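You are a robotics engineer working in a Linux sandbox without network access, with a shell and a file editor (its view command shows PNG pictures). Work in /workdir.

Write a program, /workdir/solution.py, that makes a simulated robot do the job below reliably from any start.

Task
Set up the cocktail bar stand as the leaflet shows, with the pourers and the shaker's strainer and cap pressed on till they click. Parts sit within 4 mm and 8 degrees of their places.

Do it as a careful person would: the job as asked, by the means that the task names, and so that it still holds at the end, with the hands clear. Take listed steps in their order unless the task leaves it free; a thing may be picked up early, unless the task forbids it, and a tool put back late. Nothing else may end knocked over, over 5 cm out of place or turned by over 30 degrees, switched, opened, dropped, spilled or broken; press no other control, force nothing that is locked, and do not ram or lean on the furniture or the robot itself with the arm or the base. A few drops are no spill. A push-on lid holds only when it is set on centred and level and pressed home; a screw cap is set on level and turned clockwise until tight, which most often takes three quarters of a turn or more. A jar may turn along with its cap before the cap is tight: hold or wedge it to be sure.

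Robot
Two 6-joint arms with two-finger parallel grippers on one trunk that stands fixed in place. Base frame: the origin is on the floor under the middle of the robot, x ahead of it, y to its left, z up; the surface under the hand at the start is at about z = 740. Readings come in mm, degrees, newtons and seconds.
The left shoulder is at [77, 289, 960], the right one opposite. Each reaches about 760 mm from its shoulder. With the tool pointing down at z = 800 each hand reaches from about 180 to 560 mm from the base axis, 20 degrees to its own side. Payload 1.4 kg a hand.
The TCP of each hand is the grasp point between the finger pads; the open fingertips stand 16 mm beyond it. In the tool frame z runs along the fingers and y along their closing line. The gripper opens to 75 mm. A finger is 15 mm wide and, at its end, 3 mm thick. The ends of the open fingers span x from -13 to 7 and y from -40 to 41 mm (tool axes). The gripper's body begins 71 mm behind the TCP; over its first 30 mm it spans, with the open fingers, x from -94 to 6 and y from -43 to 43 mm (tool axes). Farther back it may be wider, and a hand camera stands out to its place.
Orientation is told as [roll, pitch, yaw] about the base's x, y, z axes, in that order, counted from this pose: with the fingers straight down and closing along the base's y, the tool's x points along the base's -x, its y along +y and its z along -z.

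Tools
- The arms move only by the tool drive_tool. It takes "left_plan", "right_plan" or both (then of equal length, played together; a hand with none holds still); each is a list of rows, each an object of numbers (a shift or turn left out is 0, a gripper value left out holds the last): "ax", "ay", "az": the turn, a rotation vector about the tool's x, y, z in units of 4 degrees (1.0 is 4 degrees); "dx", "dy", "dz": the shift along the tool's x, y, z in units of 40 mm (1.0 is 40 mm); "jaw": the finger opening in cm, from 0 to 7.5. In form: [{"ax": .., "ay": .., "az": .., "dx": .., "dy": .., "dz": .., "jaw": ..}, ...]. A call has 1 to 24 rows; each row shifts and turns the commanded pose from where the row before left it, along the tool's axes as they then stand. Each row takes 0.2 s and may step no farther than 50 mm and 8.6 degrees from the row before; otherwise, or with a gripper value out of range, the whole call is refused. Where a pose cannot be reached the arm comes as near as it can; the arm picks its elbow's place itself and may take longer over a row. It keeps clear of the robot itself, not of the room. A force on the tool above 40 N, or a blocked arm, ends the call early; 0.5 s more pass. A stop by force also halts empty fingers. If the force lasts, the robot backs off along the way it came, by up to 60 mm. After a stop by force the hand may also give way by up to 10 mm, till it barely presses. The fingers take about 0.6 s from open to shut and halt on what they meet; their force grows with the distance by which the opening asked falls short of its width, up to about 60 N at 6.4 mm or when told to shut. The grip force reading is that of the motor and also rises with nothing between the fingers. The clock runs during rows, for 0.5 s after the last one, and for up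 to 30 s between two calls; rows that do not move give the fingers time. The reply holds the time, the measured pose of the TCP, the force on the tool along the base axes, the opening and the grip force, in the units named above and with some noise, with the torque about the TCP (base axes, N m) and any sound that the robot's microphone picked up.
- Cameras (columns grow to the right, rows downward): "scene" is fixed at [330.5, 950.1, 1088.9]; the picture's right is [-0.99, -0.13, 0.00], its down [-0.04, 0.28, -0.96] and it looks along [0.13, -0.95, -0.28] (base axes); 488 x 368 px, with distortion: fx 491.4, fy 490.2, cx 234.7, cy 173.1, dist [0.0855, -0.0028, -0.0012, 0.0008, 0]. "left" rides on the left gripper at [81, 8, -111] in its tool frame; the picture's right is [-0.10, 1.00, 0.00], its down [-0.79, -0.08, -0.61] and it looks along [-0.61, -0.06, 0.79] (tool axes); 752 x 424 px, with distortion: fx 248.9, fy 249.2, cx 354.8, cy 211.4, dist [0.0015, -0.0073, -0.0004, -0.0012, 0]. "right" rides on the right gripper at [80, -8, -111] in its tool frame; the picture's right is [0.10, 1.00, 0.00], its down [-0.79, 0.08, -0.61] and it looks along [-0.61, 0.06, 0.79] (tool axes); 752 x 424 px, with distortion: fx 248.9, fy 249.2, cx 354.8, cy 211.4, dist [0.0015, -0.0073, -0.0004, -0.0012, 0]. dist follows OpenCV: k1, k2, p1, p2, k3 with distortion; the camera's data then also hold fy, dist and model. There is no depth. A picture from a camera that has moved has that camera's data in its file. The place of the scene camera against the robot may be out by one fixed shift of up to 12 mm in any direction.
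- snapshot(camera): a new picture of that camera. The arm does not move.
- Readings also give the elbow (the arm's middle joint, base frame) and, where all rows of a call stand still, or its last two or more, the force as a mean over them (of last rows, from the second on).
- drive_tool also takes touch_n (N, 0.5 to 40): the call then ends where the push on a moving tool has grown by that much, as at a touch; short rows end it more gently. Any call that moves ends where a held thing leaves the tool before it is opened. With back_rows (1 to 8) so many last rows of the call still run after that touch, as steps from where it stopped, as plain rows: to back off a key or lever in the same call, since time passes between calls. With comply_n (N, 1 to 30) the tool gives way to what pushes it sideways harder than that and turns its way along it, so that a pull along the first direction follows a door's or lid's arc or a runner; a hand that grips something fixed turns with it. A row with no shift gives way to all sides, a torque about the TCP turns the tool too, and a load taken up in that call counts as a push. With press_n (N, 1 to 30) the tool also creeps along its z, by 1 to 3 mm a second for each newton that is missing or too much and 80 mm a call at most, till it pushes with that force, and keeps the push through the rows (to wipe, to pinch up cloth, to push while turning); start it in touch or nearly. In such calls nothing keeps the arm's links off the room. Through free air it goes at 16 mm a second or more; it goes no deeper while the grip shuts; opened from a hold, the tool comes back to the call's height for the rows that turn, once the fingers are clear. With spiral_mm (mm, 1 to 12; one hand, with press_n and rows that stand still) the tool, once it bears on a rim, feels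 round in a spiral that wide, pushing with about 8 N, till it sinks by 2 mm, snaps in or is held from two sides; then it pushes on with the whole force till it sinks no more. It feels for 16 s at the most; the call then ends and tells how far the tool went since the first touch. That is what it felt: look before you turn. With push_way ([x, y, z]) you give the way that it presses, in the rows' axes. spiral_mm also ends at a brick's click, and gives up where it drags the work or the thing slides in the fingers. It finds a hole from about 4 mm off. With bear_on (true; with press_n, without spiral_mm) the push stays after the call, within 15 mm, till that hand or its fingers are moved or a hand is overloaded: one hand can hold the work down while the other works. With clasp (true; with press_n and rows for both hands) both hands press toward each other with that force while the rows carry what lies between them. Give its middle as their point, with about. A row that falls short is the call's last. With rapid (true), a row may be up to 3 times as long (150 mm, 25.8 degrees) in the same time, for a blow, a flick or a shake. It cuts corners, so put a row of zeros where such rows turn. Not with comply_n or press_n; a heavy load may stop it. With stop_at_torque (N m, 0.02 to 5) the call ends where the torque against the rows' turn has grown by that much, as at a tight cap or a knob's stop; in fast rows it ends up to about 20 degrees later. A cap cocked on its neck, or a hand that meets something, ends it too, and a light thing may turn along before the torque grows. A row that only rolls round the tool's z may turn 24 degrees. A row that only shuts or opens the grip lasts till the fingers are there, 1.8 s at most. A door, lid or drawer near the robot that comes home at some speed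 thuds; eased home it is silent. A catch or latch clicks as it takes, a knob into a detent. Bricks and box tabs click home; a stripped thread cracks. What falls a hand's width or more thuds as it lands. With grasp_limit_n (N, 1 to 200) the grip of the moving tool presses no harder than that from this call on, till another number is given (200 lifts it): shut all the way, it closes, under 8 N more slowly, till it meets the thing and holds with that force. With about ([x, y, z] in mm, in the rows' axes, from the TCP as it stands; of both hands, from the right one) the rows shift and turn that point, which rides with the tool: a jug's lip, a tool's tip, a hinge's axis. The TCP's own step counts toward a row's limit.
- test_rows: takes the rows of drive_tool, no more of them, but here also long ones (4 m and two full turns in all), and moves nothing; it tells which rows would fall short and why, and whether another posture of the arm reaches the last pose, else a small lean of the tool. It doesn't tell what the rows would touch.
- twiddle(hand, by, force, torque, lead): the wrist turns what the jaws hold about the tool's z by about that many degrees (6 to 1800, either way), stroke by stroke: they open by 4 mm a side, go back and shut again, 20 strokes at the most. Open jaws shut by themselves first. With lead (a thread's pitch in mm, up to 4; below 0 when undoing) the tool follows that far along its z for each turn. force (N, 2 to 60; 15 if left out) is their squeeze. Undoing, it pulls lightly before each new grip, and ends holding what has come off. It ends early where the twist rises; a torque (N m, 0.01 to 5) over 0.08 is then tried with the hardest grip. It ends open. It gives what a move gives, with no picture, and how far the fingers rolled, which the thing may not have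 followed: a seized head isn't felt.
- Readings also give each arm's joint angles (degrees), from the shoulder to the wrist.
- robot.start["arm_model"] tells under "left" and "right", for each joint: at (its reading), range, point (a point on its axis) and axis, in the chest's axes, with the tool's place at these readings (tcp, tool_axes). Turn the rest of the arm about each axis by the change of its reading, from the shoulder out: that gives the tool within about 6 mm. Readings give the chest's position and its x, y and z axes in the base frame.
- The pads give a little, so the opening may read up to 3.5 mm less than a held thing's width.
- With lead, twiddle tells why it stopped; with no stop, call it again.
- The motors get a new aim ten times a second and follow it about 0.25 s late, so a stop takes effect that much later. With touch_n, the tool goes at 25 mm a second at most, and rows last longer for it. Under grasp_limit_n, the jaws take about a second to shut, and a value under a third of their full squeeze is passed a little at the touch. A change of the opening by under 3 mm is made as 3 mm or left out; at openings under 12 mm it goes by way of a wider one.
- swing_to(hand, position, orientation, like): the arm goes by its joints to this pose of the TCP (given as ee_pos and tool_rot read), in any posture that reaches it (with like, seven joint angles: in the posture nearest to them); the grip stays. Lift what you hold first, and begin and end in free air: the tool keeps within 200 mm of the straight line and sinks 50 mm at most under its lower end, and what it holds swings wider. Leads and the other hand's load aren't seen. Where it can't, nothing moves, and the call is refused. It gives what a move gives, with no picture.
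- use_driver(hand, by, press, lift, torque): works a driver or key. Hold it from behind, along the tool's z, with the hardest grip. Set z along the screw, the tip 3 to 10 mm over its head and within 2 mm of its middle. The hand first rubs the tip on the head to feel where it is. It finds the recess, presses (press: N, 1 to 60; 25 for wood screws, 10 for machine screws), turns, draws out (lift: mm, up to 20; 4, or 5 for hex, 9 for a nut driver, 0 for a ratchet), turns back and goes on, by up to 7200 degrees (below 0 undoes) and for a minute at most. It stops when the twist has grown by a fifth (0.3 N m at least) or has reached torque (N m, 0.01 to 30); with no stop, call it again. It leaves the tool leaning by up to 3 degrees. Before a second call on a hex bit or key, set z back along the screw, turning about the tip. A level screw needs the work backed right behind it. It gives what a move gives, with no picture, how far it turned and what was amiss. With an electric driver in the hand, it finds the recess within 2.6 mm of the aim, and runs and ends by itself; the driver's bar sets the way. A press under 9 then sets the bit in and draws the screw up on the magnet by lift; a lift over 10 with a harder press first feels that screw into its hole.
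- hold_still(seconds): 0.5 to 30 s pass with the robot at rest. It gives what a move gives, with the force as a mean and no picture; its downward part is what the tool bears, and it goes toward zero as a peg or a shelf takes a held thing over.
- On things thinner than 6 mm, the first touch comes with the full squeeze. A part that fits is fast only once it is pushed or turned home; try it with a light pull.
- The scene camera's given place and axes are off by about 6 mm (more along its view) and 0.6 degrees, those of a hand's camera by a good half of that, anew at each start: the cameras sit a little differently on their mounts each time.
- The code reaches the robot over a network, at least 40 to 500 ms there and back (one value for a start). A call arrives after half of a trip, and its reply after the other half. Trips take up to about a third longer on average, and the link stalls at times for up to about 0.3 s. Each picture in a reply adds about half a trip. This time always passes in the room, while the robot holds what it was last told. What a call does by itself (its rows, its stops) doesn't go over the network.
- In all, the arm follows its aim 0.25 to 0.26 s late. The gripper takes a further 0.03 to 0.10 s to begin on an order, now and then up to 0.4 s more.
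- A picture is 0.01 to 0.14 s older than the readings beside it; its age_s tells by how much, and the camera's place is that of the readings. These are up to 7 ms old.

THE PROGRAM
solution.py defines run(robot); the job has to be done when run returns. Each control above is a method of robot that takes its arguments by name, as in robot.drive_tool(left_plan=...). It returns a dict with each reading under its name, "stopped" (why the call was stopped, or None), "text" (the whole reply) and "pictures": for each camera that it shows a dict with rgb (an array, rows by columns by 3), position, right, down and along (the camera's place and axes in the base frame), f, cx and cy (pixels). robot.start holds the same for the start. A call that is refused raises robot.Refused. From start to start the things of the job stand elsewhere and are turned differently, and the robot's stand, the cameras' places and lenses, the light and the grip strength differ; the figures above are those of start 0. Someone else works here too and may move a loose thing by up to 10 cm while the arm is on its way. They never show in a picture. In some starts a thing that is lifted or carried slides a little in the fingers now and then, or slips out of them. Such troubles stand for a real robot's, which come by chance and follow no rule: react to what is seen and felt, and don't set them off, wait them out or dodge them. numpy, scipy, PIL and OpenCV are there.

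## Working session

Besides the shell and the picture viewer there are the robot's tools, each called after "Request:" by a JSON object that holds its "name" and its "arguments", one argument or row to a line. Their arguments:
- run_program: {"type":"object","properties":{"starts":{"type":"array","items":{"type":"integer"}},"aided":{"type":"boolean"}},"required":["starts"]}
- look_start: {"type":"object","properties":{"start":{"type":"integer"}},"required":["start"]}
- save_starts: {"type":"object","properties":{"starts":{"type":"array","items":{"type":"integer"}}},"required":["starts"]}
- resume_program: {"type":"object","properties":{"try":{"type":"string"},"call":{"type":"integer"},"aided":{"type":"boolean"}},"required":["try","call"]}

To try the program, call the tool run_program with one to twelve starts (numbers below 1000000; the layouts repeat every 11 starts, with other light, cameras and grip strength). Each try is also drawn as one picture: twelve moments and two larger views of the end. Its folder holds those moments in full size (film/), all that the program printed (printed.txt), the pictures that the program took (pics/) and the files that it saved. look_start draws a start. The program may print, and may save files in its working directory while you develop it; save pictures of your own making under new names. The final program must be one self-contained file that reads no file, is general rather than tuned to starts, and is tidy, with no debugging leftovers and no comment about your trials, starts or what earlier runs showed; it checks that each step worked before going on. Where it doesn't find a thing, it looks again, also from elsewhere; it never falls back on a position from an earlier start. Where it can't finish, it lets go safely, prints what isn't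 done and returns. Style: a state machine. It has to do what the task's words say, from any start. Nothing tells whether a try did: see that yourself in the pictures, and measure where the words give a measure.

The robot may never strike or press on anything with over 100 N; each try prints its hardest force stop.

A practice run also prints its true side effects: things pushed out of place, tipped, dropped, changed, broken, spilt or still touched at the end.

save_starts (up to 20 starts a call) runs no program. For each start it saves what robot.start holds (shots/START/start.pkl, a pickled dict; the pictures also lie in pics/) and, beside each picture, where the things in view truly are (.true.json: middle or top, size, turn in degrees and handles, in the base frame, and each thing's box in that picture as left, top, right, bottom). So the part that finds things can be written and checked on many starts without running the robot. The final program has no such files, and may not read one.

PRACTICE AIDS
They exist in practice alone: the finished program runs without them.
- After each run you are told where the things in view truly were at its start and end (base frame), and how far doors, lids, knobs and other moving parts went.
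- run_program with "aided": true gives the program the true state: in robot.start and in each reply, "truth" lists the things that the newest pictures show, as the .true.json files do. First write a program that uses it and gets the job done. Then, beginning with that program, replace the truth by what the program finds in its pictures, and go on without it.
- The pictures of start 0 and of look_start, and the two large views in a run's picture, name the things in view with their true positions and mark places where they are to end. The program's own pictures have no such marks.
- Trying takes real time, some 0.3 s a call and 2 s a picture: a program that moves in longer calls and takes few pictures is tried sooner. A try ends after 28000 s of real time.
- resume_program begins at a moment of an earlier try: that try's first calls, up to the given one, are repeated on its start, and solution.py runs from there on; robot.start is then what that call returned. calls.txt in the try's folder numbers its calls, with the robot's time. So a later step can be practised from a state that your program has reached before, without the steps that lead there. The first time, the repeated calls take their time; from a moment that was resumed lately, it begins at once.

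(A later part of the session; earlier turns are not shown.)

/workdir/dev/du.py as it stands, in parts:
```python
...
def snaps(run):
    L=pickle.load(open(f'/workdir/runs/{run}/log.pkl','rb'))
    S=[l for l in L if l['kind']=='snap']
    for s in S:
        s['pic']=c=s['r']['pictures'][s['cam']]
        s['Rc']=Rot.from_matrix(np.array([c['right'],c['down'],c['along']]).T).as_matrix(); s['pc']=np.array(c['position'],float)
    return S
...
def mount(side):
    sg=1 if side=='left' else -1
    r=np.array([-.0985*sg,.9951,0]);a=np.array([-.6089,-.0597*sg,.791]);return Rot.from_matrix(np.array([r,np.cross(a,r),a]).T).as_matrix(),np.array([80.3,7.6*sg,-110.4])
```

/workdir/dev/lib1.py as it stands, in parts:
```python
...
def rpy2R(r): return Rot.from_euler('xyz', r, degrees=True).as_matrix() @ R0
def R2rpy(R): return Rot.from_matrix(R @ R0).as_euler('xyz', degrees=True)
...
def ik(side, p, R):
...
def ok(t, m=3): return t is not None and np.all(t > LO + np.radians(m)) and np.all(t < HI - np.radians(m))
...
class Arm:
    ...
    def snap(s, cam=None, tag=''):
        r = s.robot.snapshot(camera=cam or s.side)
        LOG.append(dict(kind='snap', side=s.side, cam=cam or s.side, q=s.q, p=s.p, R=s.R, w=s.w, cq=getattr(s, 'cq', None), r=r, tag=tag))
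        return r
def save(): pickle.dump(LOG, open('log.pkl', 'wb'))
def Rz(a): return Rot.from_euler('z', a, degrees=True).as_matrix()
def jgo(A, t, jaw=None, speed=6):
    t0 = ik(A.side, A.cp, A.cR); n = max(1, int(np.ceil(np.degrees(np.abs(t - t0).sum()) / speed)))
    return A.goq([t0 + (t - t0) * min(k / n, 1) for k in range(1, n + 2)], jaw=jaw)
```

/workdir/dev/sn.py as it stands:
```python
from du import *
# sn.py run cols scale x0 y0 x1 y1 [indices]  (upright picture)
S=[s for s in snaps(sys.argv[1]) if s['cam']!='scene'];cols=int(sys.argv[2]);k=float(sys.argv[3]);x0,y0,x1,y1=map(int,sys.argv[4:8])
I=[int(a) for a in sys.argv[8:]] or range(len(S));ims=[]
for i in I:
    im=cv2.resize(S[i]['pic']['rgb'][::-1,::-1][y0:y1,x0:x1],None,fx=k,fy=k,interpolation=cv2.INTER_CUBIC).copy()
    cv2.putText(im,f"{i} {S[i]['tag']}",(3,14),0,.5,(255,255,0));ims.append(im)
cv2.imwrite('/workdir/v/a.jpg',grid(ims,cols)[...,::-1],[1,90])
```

```bash
cd /workdir/dev; python3 - <<'E'
from du import *
S=snaps('008_start4')
for i,s in enumerate(S): print(i,s['cam'],s['tag'],s['p'].round(),R2rpy(s['R']).round(),s['w'])
E
ls ../runs/002_start1 ../runs/003_start4 ../pics | head -40
```

```text
0 left finger [ 481.  251. 1096.] [  2. -74.  -2.] 75.0
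1 left finger [ 481.  251. 1096.] [  2. -74.  -2.] 60.1
2 left finger [ 481.  251. 1096.] [  2. -74.  -2.] 44.9
3 left finger [ 481.  252. 1096.] [  2. -74.  -2.] 30.0
4 left finger [ 481.  251. 1096.] [  2. -74.  -2.] 14.9
5 left finger [ 481.  251. 1096.] [  2. -74.  -2.] 0.0
6 left finger [ 481.  252. 1096.] [  2. -74.  -2.] 75.0
7 right finger [ 482. -250. 1095.] [ -2. -74.   2.] 75.0
8 right finger [ 482. -250. 1096.] [ -1. -74.   1.] 60.1
9 right finger [ 482. -250. 1096.] [ -1. -74.   1.] 44.9
10 right finger [ 482. -250. 1096.] [ -1. -74.   1.] 30.0
11 right finger [ 482. -250. 1096.] [ -1. -74.   1.] 14.9
12 right finger [ 482. -250. 1096.] [ -1. -74.   1.] 0.0
13 right finger [ 482. -250. 1095.] [ -1. -74.   1.] 74.5
14 right hand [ 330. -144. 1039.] [ -1. -44.  74.] 74.5
15 right hand [ 330. -144. 1039.] [ -1. -44.  74.] 74.5
16 right hand [ 330. -144. 1039.] [ -1. -44.  74.] 74.5
17 right hand [ 330. -144. 1039.] [ -1. -44.  74.] 74.5
18 right hand [ 330. -144. 1039.] [ -1. -44.  74.] 74.5
19 right hand [ 330. -144. 1039.] [ -1. -44.  74.] 74.5
20 right hand [ 330. -144. 1039.] [ -1. -44.  74.] 74.5
21 left orange bitters bottle [438. 532. 889.] [ -7. -13. -16.] 75.0
22 left orange bitters bottle [435. 515. 883.] [  6. -20.  79.] 75.0
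23 left orange bitters bottle [417. 511. 893.] [  3. -26.  30.] 75.0
24 left orange bitters bottle [418. 528. 885.] [ -4. -23.  -4.] 75.0
25 left green bitters bottle [499. 519. 890.] [  3. -25.  29.] 75.0
26 left green bitters bottle [509. 523. 866.] [  8. -16.  60.] 75.0
27 left green bitters bottle [502. 516. 877.] [  8. -16.  -6.] 75.0
28 left green bitters bottle [501. 515. 887.] [  2. -24.  32.] 75.0
29 left red bitters bottle [372. 358. 879.] [ -8. -37.  45.] 75.0
30 left red bitters bottle [411. 360. 885.] [  5.  -9. -36.] 75.0
31 left red bitters bottle [382. 353. 880.] [  3. -35.  29.] 75.0
32 left red bitters bottle [401. 385. 887.] [ -5. -12.  62.] 75.0
33 right olive pick [ 425. -225.  880.] [  3. -43. -38.] 74.5
34 right olive pick [ 422. -235.  879.] [-10. -42.   5.] 74.5
35 right olive pick [ 424. -232.  878.] [ -5. -42. -10.] 74.5
36 right olive pick [ 418. -297.  877.] [ -1. -43.  12.] 74.5
37 right olive pick [ 427. -316.  879.] [ -3. -43.  45.] 74.5
38 right olive pick [ 418. -292.  878.] [  7. -41. -15.] 74.5
39 right olive pick [ 423. -302.  880.] [ -6. -41.  34.] 74.5
40 right olive pick [ 511. -113.  884.] [ -1. -33.  59.] 74.5
41 right olive pick [506. -99. 891.] [  4. -28. -14.] 74.5
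42 right olive pick [ 522. -100.  889.] [  4. -21. -15.] 74.5
43 right olive pick [ 498. -106.  892.] [ -4. -35.  27.] 74.5
44 left olive jar [321. 489. 861.] [ -6. -24.  -4.] 75.0
45 left olive jar [306. 462. 854.] [  1. -38.  44.] 75.0
46 left olive jar [312. 493. 860.] [ -8. -17.  72.] 75.0
47 left olive jar [338. 490. 861.] [ -0. -10.  14.] 75.0
48 left steel jigger [533. 360. 849.] [ -3. -24.  -9.] 75.0
49 left steel jigger [530. 338. 841.] [  2. -44.  66.] 75.0
50 left steel jigger [549. 358. 843.] [ -3. -22.   2.] 75.0
51 left steel jigger [532. 361. 837.] [ -9. -32.  29.] 75.0
52 right shaker tin [ 215. -245.  888.] [  9. -20.  75.] 74.5
53 right shaker tin [ 217. -217.  889.] [ 5. -7. 77.] 74.5
54 right shaker tin [ 213. -272.  885.] [  8. -36.  84.] 74.5
55 right shaker tin [ 214. -240.  891.] [  7. -20.  80.] 74.5
56 left brass pourer [614. 122. 820.] [ -1. -25.   4.] 75.0
57 left brass pourer [603. 113. 805.] [ 10. -30.   5.] 75.0
58 left brass pourer [588. 118. 835.] [  4. -38. -10.] 75.0
59 left brass pourer [607. 118. 824.] [  0. -32. -37.] 75.0
60 left brass pourer [307. 109. 825.] [ -3. -37. -65.] 75.0
61 left brass pourer [284. 110. 824.] [  7. -43. -56.] 75.0
62 left brass pourer [310.  93. 820.] [ -2. -31. -60.] 75.0
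63 left brass pourer [324.  84. 823.] [ -5. -16. -46.] 75.0
64 right brass pourer [409. -33. 824.] [  2. -14.  17.] 74.5
65 right brass pourer [398. -34. 922.] [ -4. -17.   8.] 74.5
66 right brass pourer [422. -29. 900.] [ -2. -12.  18.] 74.5
67 right brass pourer [410. -43. 905.] [  7. -27.  35.] 74.5
68 right shaker strainer [555. -75. 904.] [  7. -32. -14.] 74.5
69 right shaker strainer [557. -66. 913.] [ -2. -25.  25.] 74.5
70 right shaker strainer [556. -71. 881.] [  2. -28.  22.] 74.5
71 right shaker strainer [557. -72. 869.] [  5. -25.   2.] 74.5
72 right cap [ 542. -133.  828.] [  5. -26.  -5.] 74.5
73 right cap [ 547. -131.  831.] [  1. -21.  -3.] 74.5
74 right cap [ 538. -132.  832.] [ -2. -26. -13.] 74.5
75 right cap [ 508. -172.  837.] [  7. -18.  51.] 74.3
../pics:

../runs/002_start1:
pics

../runs/003_start4:
calls.txt
film
film.png
pics
printed.txt
solution.py
```

```bash
cd /workdir/dev; python3 sn.py 008_start4 3 0.62 0 0 752 424 0 23 33 44 48 52 56 62 68 && echo ok
```

```text
ok
```

View /workdir/v/a.jpg

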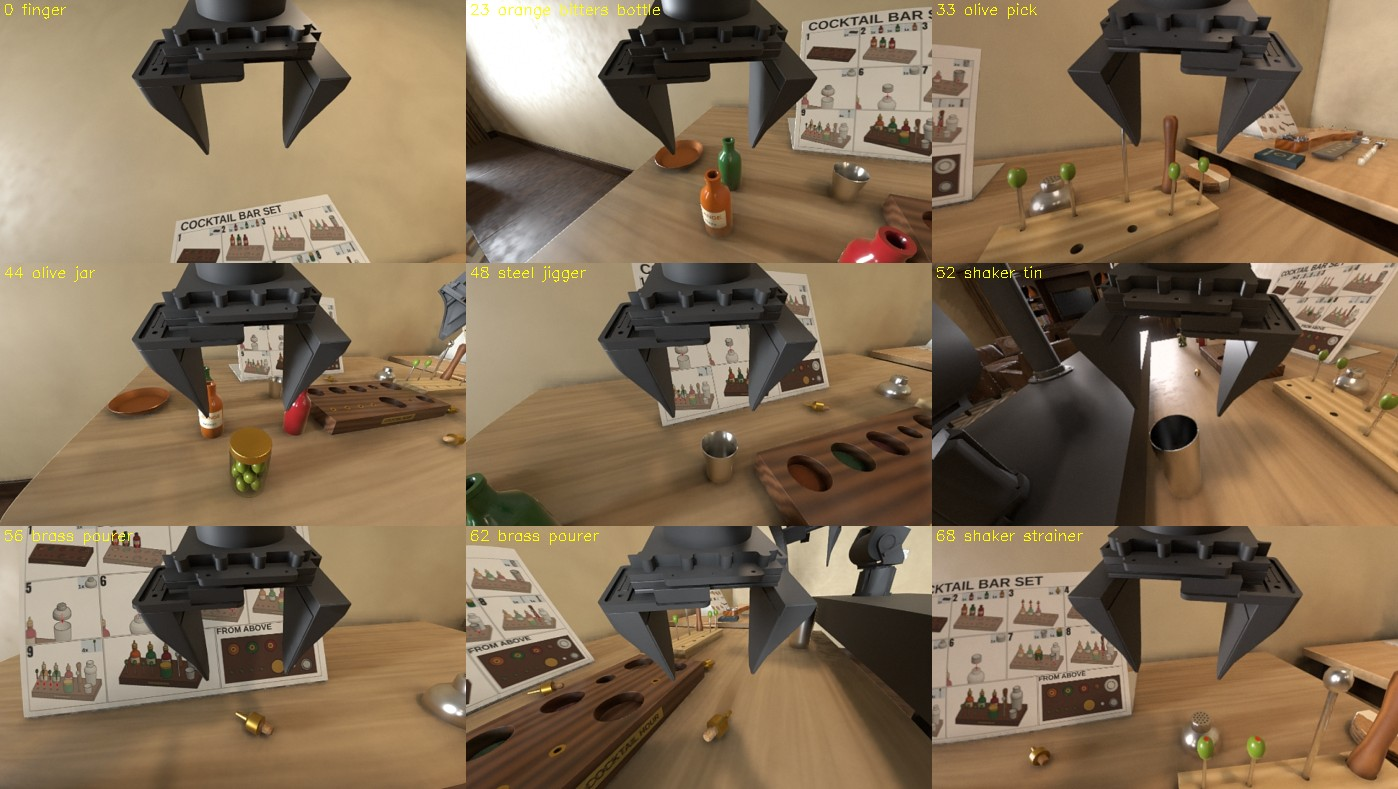

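```bash
cd /workdir/dev; cat > t.py <<'E'
from du import *
def tool(yaw, lean): return Rz(yaw) @ rpy2R([0, -lean, 0])
P=[(260,520,970,20,0),(420,520,960,-20,12),(560,450,970,-10,32),(560,230,960,-25,25),(440,300,940,-75,0),(440,120,950,-10,12),(400,40,950,45,20),(270,60,970,-20,0),(330,200,990,-20,35),(280,300,930,-60,-10),(230,540,990,20,10)]
Rm,tm=mount('left')
for x,y,z,a,l in P:
    R=tool(a,l);q=ik('left',np.array([x,y,z],float),R);print((x,y,z,a,l),ok(q),None if q is None else np.degrees(q).round(), (np.array([x,y,z])+R@tm).round())
E
python3 t.py; python3 - <<'E'
import pickle
for i in range(11):
    s=pickle.load(open(f'/workdir/shots/{i}/start.pkl','rb'));print(i,s['left_ee_pos'],s['left_tool_rot'],s['right_ee_pos'],s['right_tool_rot'],s['chest position'],s['pictures']['scene']['position'])
E
```

```text
(260, 520, 970, 20, 0) True [44. 14. 91. 75.  0. 24.] [ 182.  500. 1080.]
(420, 520, 960, -20, 12) True [31. 34. 64. 74. -9. 50.] [ 327.  562. 1051.]
(560, 450, 970, -10, 32) True [ 19.  41.  54.  57. -15.  26.] [ 437.  479. 1021.]
(560, 230, 960, -25, 25) True [-7. 42. 52. 62. -8. 17.] [ 455.  287. 1026.]
(440, 300, 940, -75, 0) True [-6. 27. 79. 73.  0. 69.] [ 427.  380. 1050.]
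(440, 120, 950, -10, 12) True [-25.  32.  69.  67.   3. -15.] [ 341.  145. 1041.]
(400, 40, 950, 45, 20) True [-39.  35.  64.  79.  20. -84.] [ 315.  -35. 1026.]
(270, 60, 970, -20, 0) True [-45.  19.  85.  76.   0. -25.] [ 197.   95. 1080.]
(330, 200, 990, -20, 35) True [-20. -19. 122.  42.   0.  -0.] [ 211.  251. 1034.]
(280, 300, 930, -60, -10) True [-14.   2. 117.  68.   7.  46.] [ 257.  356. 1053.]
(230, 540, 990, 20, 10) True [53.  5. 96. 70. -5. 33.] [ 135.  514. 1085.]
0 [315.5, 114.2, 963.5] [0.5, -0.3, -0.3] [252.4, -478.4, 961.6] [0.2, 0.6, -0.8] [0.1, -0.1, 960.0] [ 330.5  950.1 1088.9]
1 [269.7, 42.2, 965.0] [0.0, -0.4, -0.6] [221.0, -508.2, 985.8] [-0.1, 0.0, -0.5] [-0.1, -0.0, 959.9] [ 410.8  811.3 1198.9]
2 [271.3, 8.6, 965.7] [-0.3, -0.1, -0.8] [209.3, -516.9, 962.1] [0.4, 0.5, -0.6] [-0.1, 0.0, 960.1] [  60.3  727.4 1119. ]
3 [266.0, 51.4, 965.9] [-0.6, 0.1, -0.6] [204.4, -519.6, 1006.1] [-0.4, 0.2, -0.6] [0.1, -0.1, 960.1] [-100.4 1103.  1135.4]
4 [334.0, 288.6, 963.0] [0.0, 0.1, -0.2] [291.8, -414.5, 959.0] [-0.3, 1.0, -0.5] [-0.1, 0.0, 960.1] [ -738.7 -1131.5  1391.2]
5 [295.3, 154.0, 1023.3] [-0.5, 0.4, -0.5] [270.9, -446.8, 961.0] [0.4, 1.1, -0.6] [0.1, -0.0, 960.1] [ 162.   871.7 1274.8]
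6 [289.0, 165.8, 984.8] [-0.6, 0.3, -0.3] [264.3, -456.6, 961.5] [0.1, 1.0, -0.7] [-0.0, 0.1, 960.1] [ -30.5  911.  1196.1]
7 [299.6, 395.7, 988.3] [0.3, 1.1, 0.7] [283.4, -274.3, 1006.8] [0.7, 0.0, 0.3] [-0.1, -0.0, 959.9] [  45.4 -814.1 1244.3]
8 [301.2, 146.7, 964.6] [0.2, -0.5, -0.5] [257.6, -474.4, 1010.9] [-0.4, 0.1, -0.7] [0.0, 0.1, 960.0] [ 224.5 1018.3 1126.3]
9 [305.5, 133.6, 994.2] [-0.7, 0.0, -0.3] [277.0, -446.3, 989.5] [-0.2, 0.5, -0.7] [0.1, -0.1, 960.0] [ 288.3  947.8 1263.7]
10 [285.9, 171.2, 994.4] [-0.6, 0.2, -0.2] [276.2, -441.4, 960.6] [-0.1, 1.1, -0.5] [-0.0, 0.0, 960.2] [  -7.  1210.7 1212.6]
```

```bash
cd /workdir/dev; cat fitstand.py; cat fitarm.py
```

```text
from du import *
from scipy.optimize import least_squares
run=sys.argv[1]; S=snaps(run); R,P,_,_=pickle.load(open(f'ba_{run}.pkl','rb'))
H=np.array([[36,122.8,20.4],[36,58.6,20.4],[36,-5.6,20.4],[38,-59.8,12.2],[34,-119.8,24.5],[-38,-23.5,24.5],[-42,-125.8,16.6],
 [-40,136.8,5.5],[-40,102.5,5.5],[-40,68.4,5.5],[-40,34.1,5.5],[-40,-78.5,6.5]])
box=np.array([75.,-75,160,-160]); pose=np.array([449.3,147.5,779.5,np.radians(.7)])
masks={}
for side in('left','right'):
    st=np.array([s['pic']['rgb'].astype(np.float32).mean(2) for s in S if s['cam']==side])
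    m=(np.percentile(st,60,axis=0)<85).astype(np.uint8); m[:165]=0; m[:,:150]=0; m[:,600:]=0
    for tri in ([[(280,168),(325,330),(180,330)],[(412,170),(410,330),(545,330)]] if side=='left' else [[(292,172),(300,330),(150,330)],[(425,172),(385,330),(535,330)]]): cv2.fillPoly(m,[np.array(tri)],1)
    masks[side]=1-cv2.dilate(m,np.ones((13,13)))
def curves(H,box):
    X=[];T=[];I=[]
    for k,(u,v,r) in enumerate(H):
        a=np.arange(0,1,1/(40 if k<7 else 16))*2*np.pi
        X.append(np.c_[u+r*np.cos(a),v+r*np.sin(a),0*a]);T.append(np.c_[np.cos(a),np.sin(a),0*a]);I+=[k]*len(a)
    t=np.linspace(.03,.97,40)
    for k in range(4):
        if k<2: X.append(np.c_[t*0+box[k],(t-.5)*310,t*0]);T.append(np.tile([1-2*k,0,0.],(40,1)))
        else: X.append(np.c_[(t-.5)*146,t*0+box[k],t*0]);T.append(np.tile([0,5-2*k,0.],(40,1)))
        I+=[12+k]*40
    return np.vstack(X),np.vstack(T),np.array(I)
Rs=Rot.from_euler('z',pose[3]).as_matrix()
# cameras in the stand frame
Rr=[Rs.T@r for r in R];Pr=[1.03*Rs.T@(p-pose[:3]) for p in P]
def probe(s,R,p,X,N,I,rad):
    c=s['pic'];u=proj(c,R,p,X);t=proj(c,R,p,X+np.cross(N,[0,0,.1]))-u;t/=np.linalg.norm(t,axis=1,keepdims=True);n=t[:,::-1]*[1,-1]
    n*=np.sign(((proj(c,R,p,X+.1*N)-u)*n).sum(1))[:,None]
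    o=np.arange(-rad-1,rad+1.01,.25);g=samp(s['f'],u[:,None]+o[None,:,None]*n[:,None])
    d=(g[:,4:]-g[:,:-4]);o=o[2:-2]
    sc=d.mean(2)*np.where((I>=7)&(I<12),-1,1)[:,None]
    sc=np.where((I<3)[:,None]|(I>=12)[:,None],np.linalg.norm(d,axis=2)/1.7,sc)
    k=np.clip((sc*np.exp(-.5*(o/rad)**2)).argmax(1),1,len(o)-2);r=np.arange(len(k))
    for _ in range(3): k=np.clip(k+(sc[r,k+1]>sc[r,k]).astype(int)-(sc[r,k-1]>sc[r,k]),1,len(o)-2)
    a,b,cc=sc[r,k-1],sc[r,k],sc[r,k+1];off=o[k]+.25*np.clip(.5*(a-cc)/np.minimum(a-2*b+cc,-1e-6),-1,1)
    ui=np.round(u).astype(int);good=(ui[:,0]>5)&(ui[:,0]<746)&(ui[:,1]>5)&(ui[:,1]<418)
    good&=masks[s['cam']][np.clip(ui[:,1],0,423),np.clip(ui[:,0],0,751)]>0
    good&=(np.linalg.norm(X-p,axis=1)<430)
    return u+off[:,None]*n,n,good*np.clip((b-4)/10,0,1)
for s in S: s['f']=cv2.GaussianBlur(s['pic']['rgb'].astype(np.float32),(0,0),.5)
def cam(v,R,p): return R@Rot.from_rotvec(v[:3]).as_matrix(),p+v[3:]
for it,rad in enumerate([8,6,4,3,2,2,1.5,1.5,1.5,1.5]):
    X,N,I=curves(H,box);M=[]
    for i,s in enumerate(S):
        for _ in range(2):
            m,n,w=probe(s,Rr[i],Pr[i],X,N,I,rad)
            if rad>3: w=w*((I<7)|(I>11))
            f=lambda v:np.r_[w*((proj(s['pic'],*cam(v,Rr[i],Pr[i]),X)-m)*n).sum(1),v/[.02,.02,.02,5,5,5]*(rad/2)]
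            r=least_squares(f,np.zeros(6),x_scale=[.004]*3+[1]*3,loss='cauchy',f_scale=max(.3,rad/6));Rr[i],Pr[i]=cam(r.x,Rr[i],Pr[i])
        M.append((m,n,w));s['rms']=np.median(np.abs(r.fun[:-6][w>.5]));s['n']=(w>.5).sum()
    if it>4:
        def g(v):
            X=curves(v[:36].reshape(12,3),v[36:])[0]
            return np.concatenate([w*((proj(s['pic'],Rr[i],Pr[i],X)-m)*n).sum(1) for i,(s,(m,n,w)) in enumerate(zip(S,M))])
        v0=np.r_[H.ravel(),box];v=v0+least_squares(lambda d:g(v0+d),0*v0,loss='cauchy',f_scale=.3).x;H=v[:36].reshape(12,3);box=v[36:]
    print(it,np.nanmean([s['rms'] for s in S]))
print(H,box);
pickle.dump((H,box,Rr,Pr,[s['n'] for s in S]),open(f'st_{run}.pkl','wb'))
from du import *
from scipy.optimize import least_squares
run=sys.argv[1]; S=snaps(run); H,box,Rr,Pr,N=pickle.load(open(f'st_{run}.pkl','rb'))
for s,r,p,n in zip(S,Rr,Pr,N): s['Rr'],s['Pr'],s['n']=r,p,n
for i,s in enumerate(S): s['dq']=s['q']-S[i-1]['q']
S=[s for s in S if s['n']>200 and s['cq'] is not None]
def mount(side):
    sg=1 if side=='left' else -1
    r=np.array([-.0985*sg,.9951,0]);a=np.array([-.6089,-.0597*sg,.791]);return Rot.from_matrix(np.array([r,np.cross(a,r),a]).T).as_matrix(),np.array([80.3,7.6*sg,-110.4])+([1.9,1.75,-3.7] if sg>0 else [-.2,-.75,.3])
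def levers(side,q):
    # gravity torque per joint from point masses
    def pot(t):
        p,R=fk(side,t); P=t[1]+t[2]+t[3]
        e=L1*np.cos(t[1]); f=e+L2*np.cos(t[1]+t[2]-BEND); c=(p+R@[-38,0,-120])[2]-960
        return 9.81e-3*(1.2*e*.5+1.0*(e+f)/2+.45*f+1.2*c)
    return np.array([-(pot(q+1e-4*d)-pot(q))/1e-4 for d in np.eye(6)])
for s in S: s['tau']=levers(s['side'],s['q']); s['q']=ik(s['side'],s['p'],s['R'])
def model(v,s,use):
    w=v[4:][(s['side']=='right')*36:][:36].reshape(6,6)*use[:,None]
    dq=w[0]+w[1]*s['tau']+w[2]*np.tanh(s['tau']/.1)+w[3]*np.degrees(s['cq']-s['q'])+w[4]*np.sign(s['dq'])
    p,R=fk(s['side'],s['q']+np.radians(dq));Rm,pm=mount(s['side'])
    return R@Rm@Rot.from_rotvec(np.radians(w[5,:3])).as_matrix(),p+R@(pm+w[5,3:])
pri=np.array([[2.]*6,[.5,.3,.3,1,1,1],[1.]*6,[1.]*6,[.5]*6,[.3]*3+[.25]*3])
for use in([1,1,0,0,0,1],[1,1,0,1,0,1]):
    use=np.array(use)
    def res(v):
        Rs=Rot.from_euler('z',v[3],degrees=True).as_matrix();o=[]
        for s in S:
            R,p=model(v,s,use)
            o.append(np.r_[Rot.from_matrix(Rs@s['Rr']@R.T).as_rotvec(degrees=True),Rs@s['Pr']+v[:3]-p,(R@s['Rr'].T@-s['Pr']+p-v[:3])])
        return np.array(o)
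    f=lambda v:np.r_[(res(v)/[.15,.15,.15,1e3,1e3,1e3,.4,.4,.4]).ravel(),v[4:]/np.tile(pri.ravel(),2)]
    r=least_squares(f,np.r_[450,147,770,.7,np.zeros(72)],loss='soft_l1');e=res(r.x)
    print(use,r.x[:4],'rms',np.sqrt((e**2).mean(0)))
    if 1: print(r.x[4:].reshape(12,6)[np.tile(use,2)>0])
print(np.array([s['tau'] for s in S]).min(0),np.array([s['tau'] for s in S]).max(0))
```

```bash
cd /workdir/dev; cat > e6.py <<'E'
def tool(yaw, lean): return Rz(yaw) @ rpy2R([0, -lean, 0])
P=[(260,520,970,20,0),(420,520,960,-20,12),(560,450,975,-10,32),(560,230,965,-25,25),(440,300,950,-75,0),(440,120,960,-10,12),(400,40,960,45,20),(270,60,970,-20,0),(330,200,990,-20,35),(280,300,950,-60,-10)]
PARK=(230,540,990,20,10)
def pose(side,x,y,z,a,l):
    s=1 if side=='left' else -1
    return ik(side,np.array([x,s*y,z],float),tool(s*a,l))
def run(robot):
    L,R=Arm(robot,'left'),Arm(robot,'right')
    jgo(R,pose('right',*PARK),speed=12)
    for A in (L,R):
        for p in P:
            jgo(A,pose(A.side,*p),speed=12); A.snap()
            ex=[k for k in A.r if 'reach' in k]
            if ex: print(p,ex)
        jgo(A,pose(A.side,*PARK),speed=12)
    L.snap('scene')
    save()
E
cat lib1.py e6.py > ../solution.py
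```

```text
(no output)
```

Request:
{"name": "run_program", "arguments": {
  "starts": [0,1,2,3],
  "aided": true
}}

```text
start 0: the program ran to its end; ended at 65 s after 44 calls; force stops 0; side effects: none; picture: runs/010_start0/film.png
truly, at the start (base frame, mm): orange bitters bottle middle [461.0, 346.0, 787.0], turned -37.0 degrees; green bitters bottle middle [265.0, 479.0, 787.0], turned -162.0 degrees; red bitters bottle middle [371.0, 356.0, 787.0], turned 24.0 degrees; olive pick middle [472.0, -324.0, 789.0], turned -73.0 degrees; olive pick middle [485.0, -366.0, 789.0], turned -73.0 degrees; olive pick middle [481.0, -163.0, 789.0], turned -73.0 degrees; olive pick middle [491.0, -207.0, 789.0], turned -73.0 degrees; steel stirrer middle [512.0, -265.0, 819.0], turned -73.0 degrees; wooden muddler middle [530.0, -330.0, 815.0], turned -73.0 degrees; olive jar middle [594.0, 233.0, 774.0], turned 100.0 degrees; steel jigger middle [465.0, 442.0, 765.0], turned 160.0 degrees; shaker tin middle [331.0, -191.0, 790.0], turned -64.0 degrees; brass pourer middle [598.0, -91.0, 750.0], turned 14.0 degrees; brass pourer middle [606.0, -220.0, 750.0], turned 13.0 degrees; brass pourer middle [326.0, -425.0, 750.0], turned 27.0 degrees; shaker strainer middle [209.0, -222.0, 762.0], turned -150.0 degrees
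truly, at the end (base frame, mm): orange bitters bottle middle [461.0, 346.0, 787.0], turned -37.0 degrees; green bitters bottle middle [265.0, 479.0, 787.0], turned -162.0 degrees; red bitters bottle middle [371.0, 356.0, 787.0], turned 24.0 degrees; olive pick middle [472.0, -324.0, 789.0], turned -73.0 degrees; olive pick middle [485.0, -366.0, 789.0], turned -73.0 degrees; olive pick middle [481.0, -163.0, 789.0], turned -73.0 degrees; olive pick middle [491.0, -207.0, 789.0], turned -73.0 degrees; steel stirrer middle [512.0, -265.0, 819.0], turned -73.0 degrees; wooden muddler middle [530.0, -330.0, 815.0], turned -73.0 degrees; olive jar middle [594.0, 233.0, 774.0], turned 100.0 degrees; steel jigger middle [465.0, 442.0, 765.0], turned 160.0 degrees; shaker tin middle [331.0, -191.0, 790.0], turned -64.0 degrees; brass pourer middle [598.0, -91.0, 750.0], turned 14.0 degrees; brass pourer middle [606.0, -220.0, 750.0], turned 13.0 degrees; brass pourer middle [326.0, -425.0, 750.0], turned 27.0 degrees; shaker strainer middle [209.0, -222.0, 762.0], turned -150.0 degrees

start 1: the program ran to its end; ended at 64 s after 44 calls; force stops 0; side effects: none; picture: runs/010_start1/film.png
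truly, at the start (base frame, mm): orange bitters bottle middle [596.0, 350.0, 787.0], turned -60.0 degrees; green bitters bottle middle [374.0, 217.0, 787.0], turned 161.0 degrees; red bitters bottle middle [352.0, 320.0, 787.0], turned 128.0 degrees; olive pick middle [455.0, -387.0, 789.0], turned -94.0 degrees; olive pick middle [451.0, -431.0, 789.0], turned -94.0 degrees; olive pick middle [521.0, -240.0, 789.0], turned -95.0 degrees; olive pick middle [515.0, -285.0, 789.0], turned -94.0 degrees; steel stirrer middle [514.0, -347.0, 819.0], turned -94.0 degrees; wooden muddler middle [506.0, -414.0, 815.0], turned -94.0 degrees; olive jar middle [516.0, 254.0, 774.0], turned 45.0 degrees; steel jigger middle [330.0, 135.0, 765.0], turned 160.0 degrees; shaker tin middle [267.0, -246.0, 790.0], turned -172.0 degrees; brass pourer middle [578.0, -320.0, 750.0], turned 100.0 degrees; brass pourer middle [335.0, -60.0, 750.0], turned -72.0 degrees; brass pourer middle [400.0, -304.0, 750.0], turned -77.0 degrees; shaker strainer middle [233.0, -419.0, 762.0], turned 171.0 degrees
truly, at the end (base frame, mm): orange bitters bottle middle [596.0, 350.0, 787.0], turned -60.0 degrees; green bitters bottle middle [374.0, 217.0, 787.0], turned 161.0 degrees; red bitters bottle middle [352.0, 320.0, 787.0], turned 128.0 degrees; olive pick middle [455.0, -387.0, 789.0], turned -94.0 degrees; olive pick middle [451.0, -431.0, 789.0], turned -94.0 degrees; olive pick middle [521.0, -240.0, 789.0], turned -95.0 degrees; olive pick middle [515.0, -285.0, 789.0], turned -94.0 degrees; steel stirrer middle [514.0, -347.0, 819.0], turned -94.0 degrees; wooden muddler middle [506.0, -414.0, 815.0], turned -94.0 degrees; olive jar middle [516.0, 254.0, 774.0], turned 45.0 degrees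; steel jigger middle [330.0, 135.0, 765.0], turned 160.0 degrees; shaker tin middle [267.0, -246.0, 790.0], turned -172.0 degrees; brass pourer middle [578.0, -320.0, 750.0], turned 100.0 degrees; brass pourer middle [335.0, -60.0, 750.0], turned -72.0 degrees; brass pourer middle [400.0, -304.0, 750.0], turned -77.0 degrees; shaker strainer middle [233.0, -419.0, 762.0], turned 171.0 degrees

start 2: the program ran to its end; ended at 74 s after 44 calls; force stops 0; side effects: none; picture: runs/010_start2/film.png
truly, at the start (base frame, mm): orange bitters bottle middle [666.0, 161.0, 787.0], turned -50.0 degrees; green bitters bottle middle [360.0, 241.0, 787.0], turned 96.0 degrees; red bitters bottle middle [492.0, 320.0, 787.0], turned -82.0 degrees; olive pick middle [518.0, -436.0, 789.0], turned -93.0 degrees; olive pick middle [515.0, -480.0, 789.0], turned -93.0 degrees; olive pick middle [580.0, -287.0, 789.0], turned -93.0 degrees; olive pick middle [575.0, -332.0, 789.0], turned -93.0 degrees; steel stirrer middle [575.0, -394.0, 819.0], turned -93.0 degrees; wooden muddler middle [570.0, -461.0, 815.0], turned -93.0 degrees; olive jar middle [287.0, 53.0, 774.0], turned 136.0 degrees; steel jigger middle [614.0, 237.0, 765.0], turned 87.0 degrees; shaker tin middle [717.0, -386.0, 790.0], turned 153.0 degrees; brass pourer middle [344.0, -106.0, 750.0], turned 7.0 degrees; brass pourer middle [608.0, -44.0, 750.0], turned -24.0 degrees; brass pourer middle [460.0, -450.0, 750.0], turned -95.0 degrees; shaker strainer middle [288.0, -212.0, 762.0], turned 37.0 degrees
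truly, at the end (base frame, mm): orange bitters bottle middle [666.0, 161.0, 787.0], turned -50.0 degrees; green bitters bottle middle [360.0, 241.0, 787.0], turned 96.0 degrees; red bitters bottle middle [492.0, 320.0, 787.0], turned -82.0 degrees; olive pick middle [518.0, -436.0, 789.0], turned -93.0 degrees; olive pick middle [515.0, -480.0, 789.0], turned -93.0 degrees; olive pick middle [580.0, -287.0, 789.0], turned -93.0 degrees; olive pick middle [575.0, -332.0, 789.0], turned -93.0 degrees; steel stirrer middle [575.0, -394.0, 819.0], turned -93.0 degrees; wooden muddler middle [570.0, -461.0, 815.0], turned -93.0 degrees; olive jar middle [287.0, 53.0, 774.0], turned 136.0 degrees; steel jigger middle [614.0, 237.0, 765.0], turned 87.0 degrees; shaker tin middle [717.0, -386.0, 790.0], turned 153.0 degrees; brass pourer middle [344.0, -106.0, 750.0], turned 7.0 degrees; brass pourer middle [608.0, -44.0, 750.0], turned -24.0 degrees; brass pourer middle [460.0, -450.0, 750.0], turned -95.0 degrees; shaker strainer middle [288.0, -212.0, 762.0], turned 37.0 degrees

start 3: the program ran to its end; ended at 81 s after 44 calls; force stops 0; side effects: none; picture: runs/010_start3/film.png
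truly, at the start (base frame, mm): orange bitters bottle middle [393.0, 351.0, 787.0], turned 3.0 degrees; green bitters bottle middle [200.0, 181.0, 787.0], turned -129.0 degrees; red bitters bottle middle [560.0, 339.0, 787.0], turned -73.0 degrees; olive pick middle [445.0, -367.0, 789.0], turned -100.0 degrees; olive pick middle [437.0, -410.0, 789.0], turned -100.0 degrees; olive pick middle [524.0, -226.0, 789.0], turned -100.0 degrees; olive pick middle [514.0, -271.0, 789.0], turned -100.0 degrees; steel stirrer middle [507.0, -332.0, 819.0], turned -100.0 degrees; wooden muddler middle [493.0, -398.0, 815.0], turned -100.0 degrees; olive jar middle [287.0, -44.0, 774.0], turned -32.0 degrees; steel jigger middle [392.0, 291.0, 765.0], turned -176.0 degrees; shaker tin middle [244.0, -221.0, 790.0], turned -120.0 degrees; brass pourer middle [619.0, -443.0, 750.0], turned -124.0 degrees; brass pourer middle [557.0, -98.0, 750.0], turned -24.0 degrees; brass pourer middle [327.0, -151.0, 750.0], turned 180.0 degrees; shaker strainer middle [649.0, -310.0, 762.0], turned 164.0 degrees
truly, at the end (base frame, mm): orange bitters bottle middle [393.0, 351.0, 787.0], turned 3.0 degrees; green bitters bottle middle [200.0, 181.0, 787.0], turned -129.0 degrees; red bitters bottle middle [560.0, 339.0, 787.0], turned -73.0 degrees; olive pick middle [445.0, -367.0, 789.0], turned -100.0 degrees; olive pick middle [437.0, -410.0, 789.0], turned -100.0 degrees; olive pick middle [524.0, -226.0, 789.0], turned -100.0 degrees; olive pick middle [514.0, -271.0, 789.0], turned -100.0 degrees; steel stirrer middle [507.0, -332.0, 819.0], turned -100.0 degrees; wooden muddler middle [493.0, -398.0, 815.0], turned -100.0 degrees; olive jar middle [287.0, -44.0, 774.0],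 turned -32.0 degrees; steel jigger middle [392.0, 291.0, 765.0], turned -176.0 degrees; shaker tin middle [244.0, -221.0, 790.0], turned -120.0 degrees; brass pourer middle [619.0, -443.0, 750.0], turned -124.0 degrees; brass pourer middle [557.0, -98.0, 750.0], turned -24.0 degrees; brass pourer middle [327.0, -151.0, 750.0], turned 180.0 degrees; shaker strainer middle [649.0, -310.0, 762.0], turned 164.0 degrees
```

```bash
ls /workdir/runs
```

```text
002_start1
003_start4
004_start4
005_start4
006_start4
007_start4
008_start4
009_start4
010_start0
010_start1
010_start2
010_start3
```

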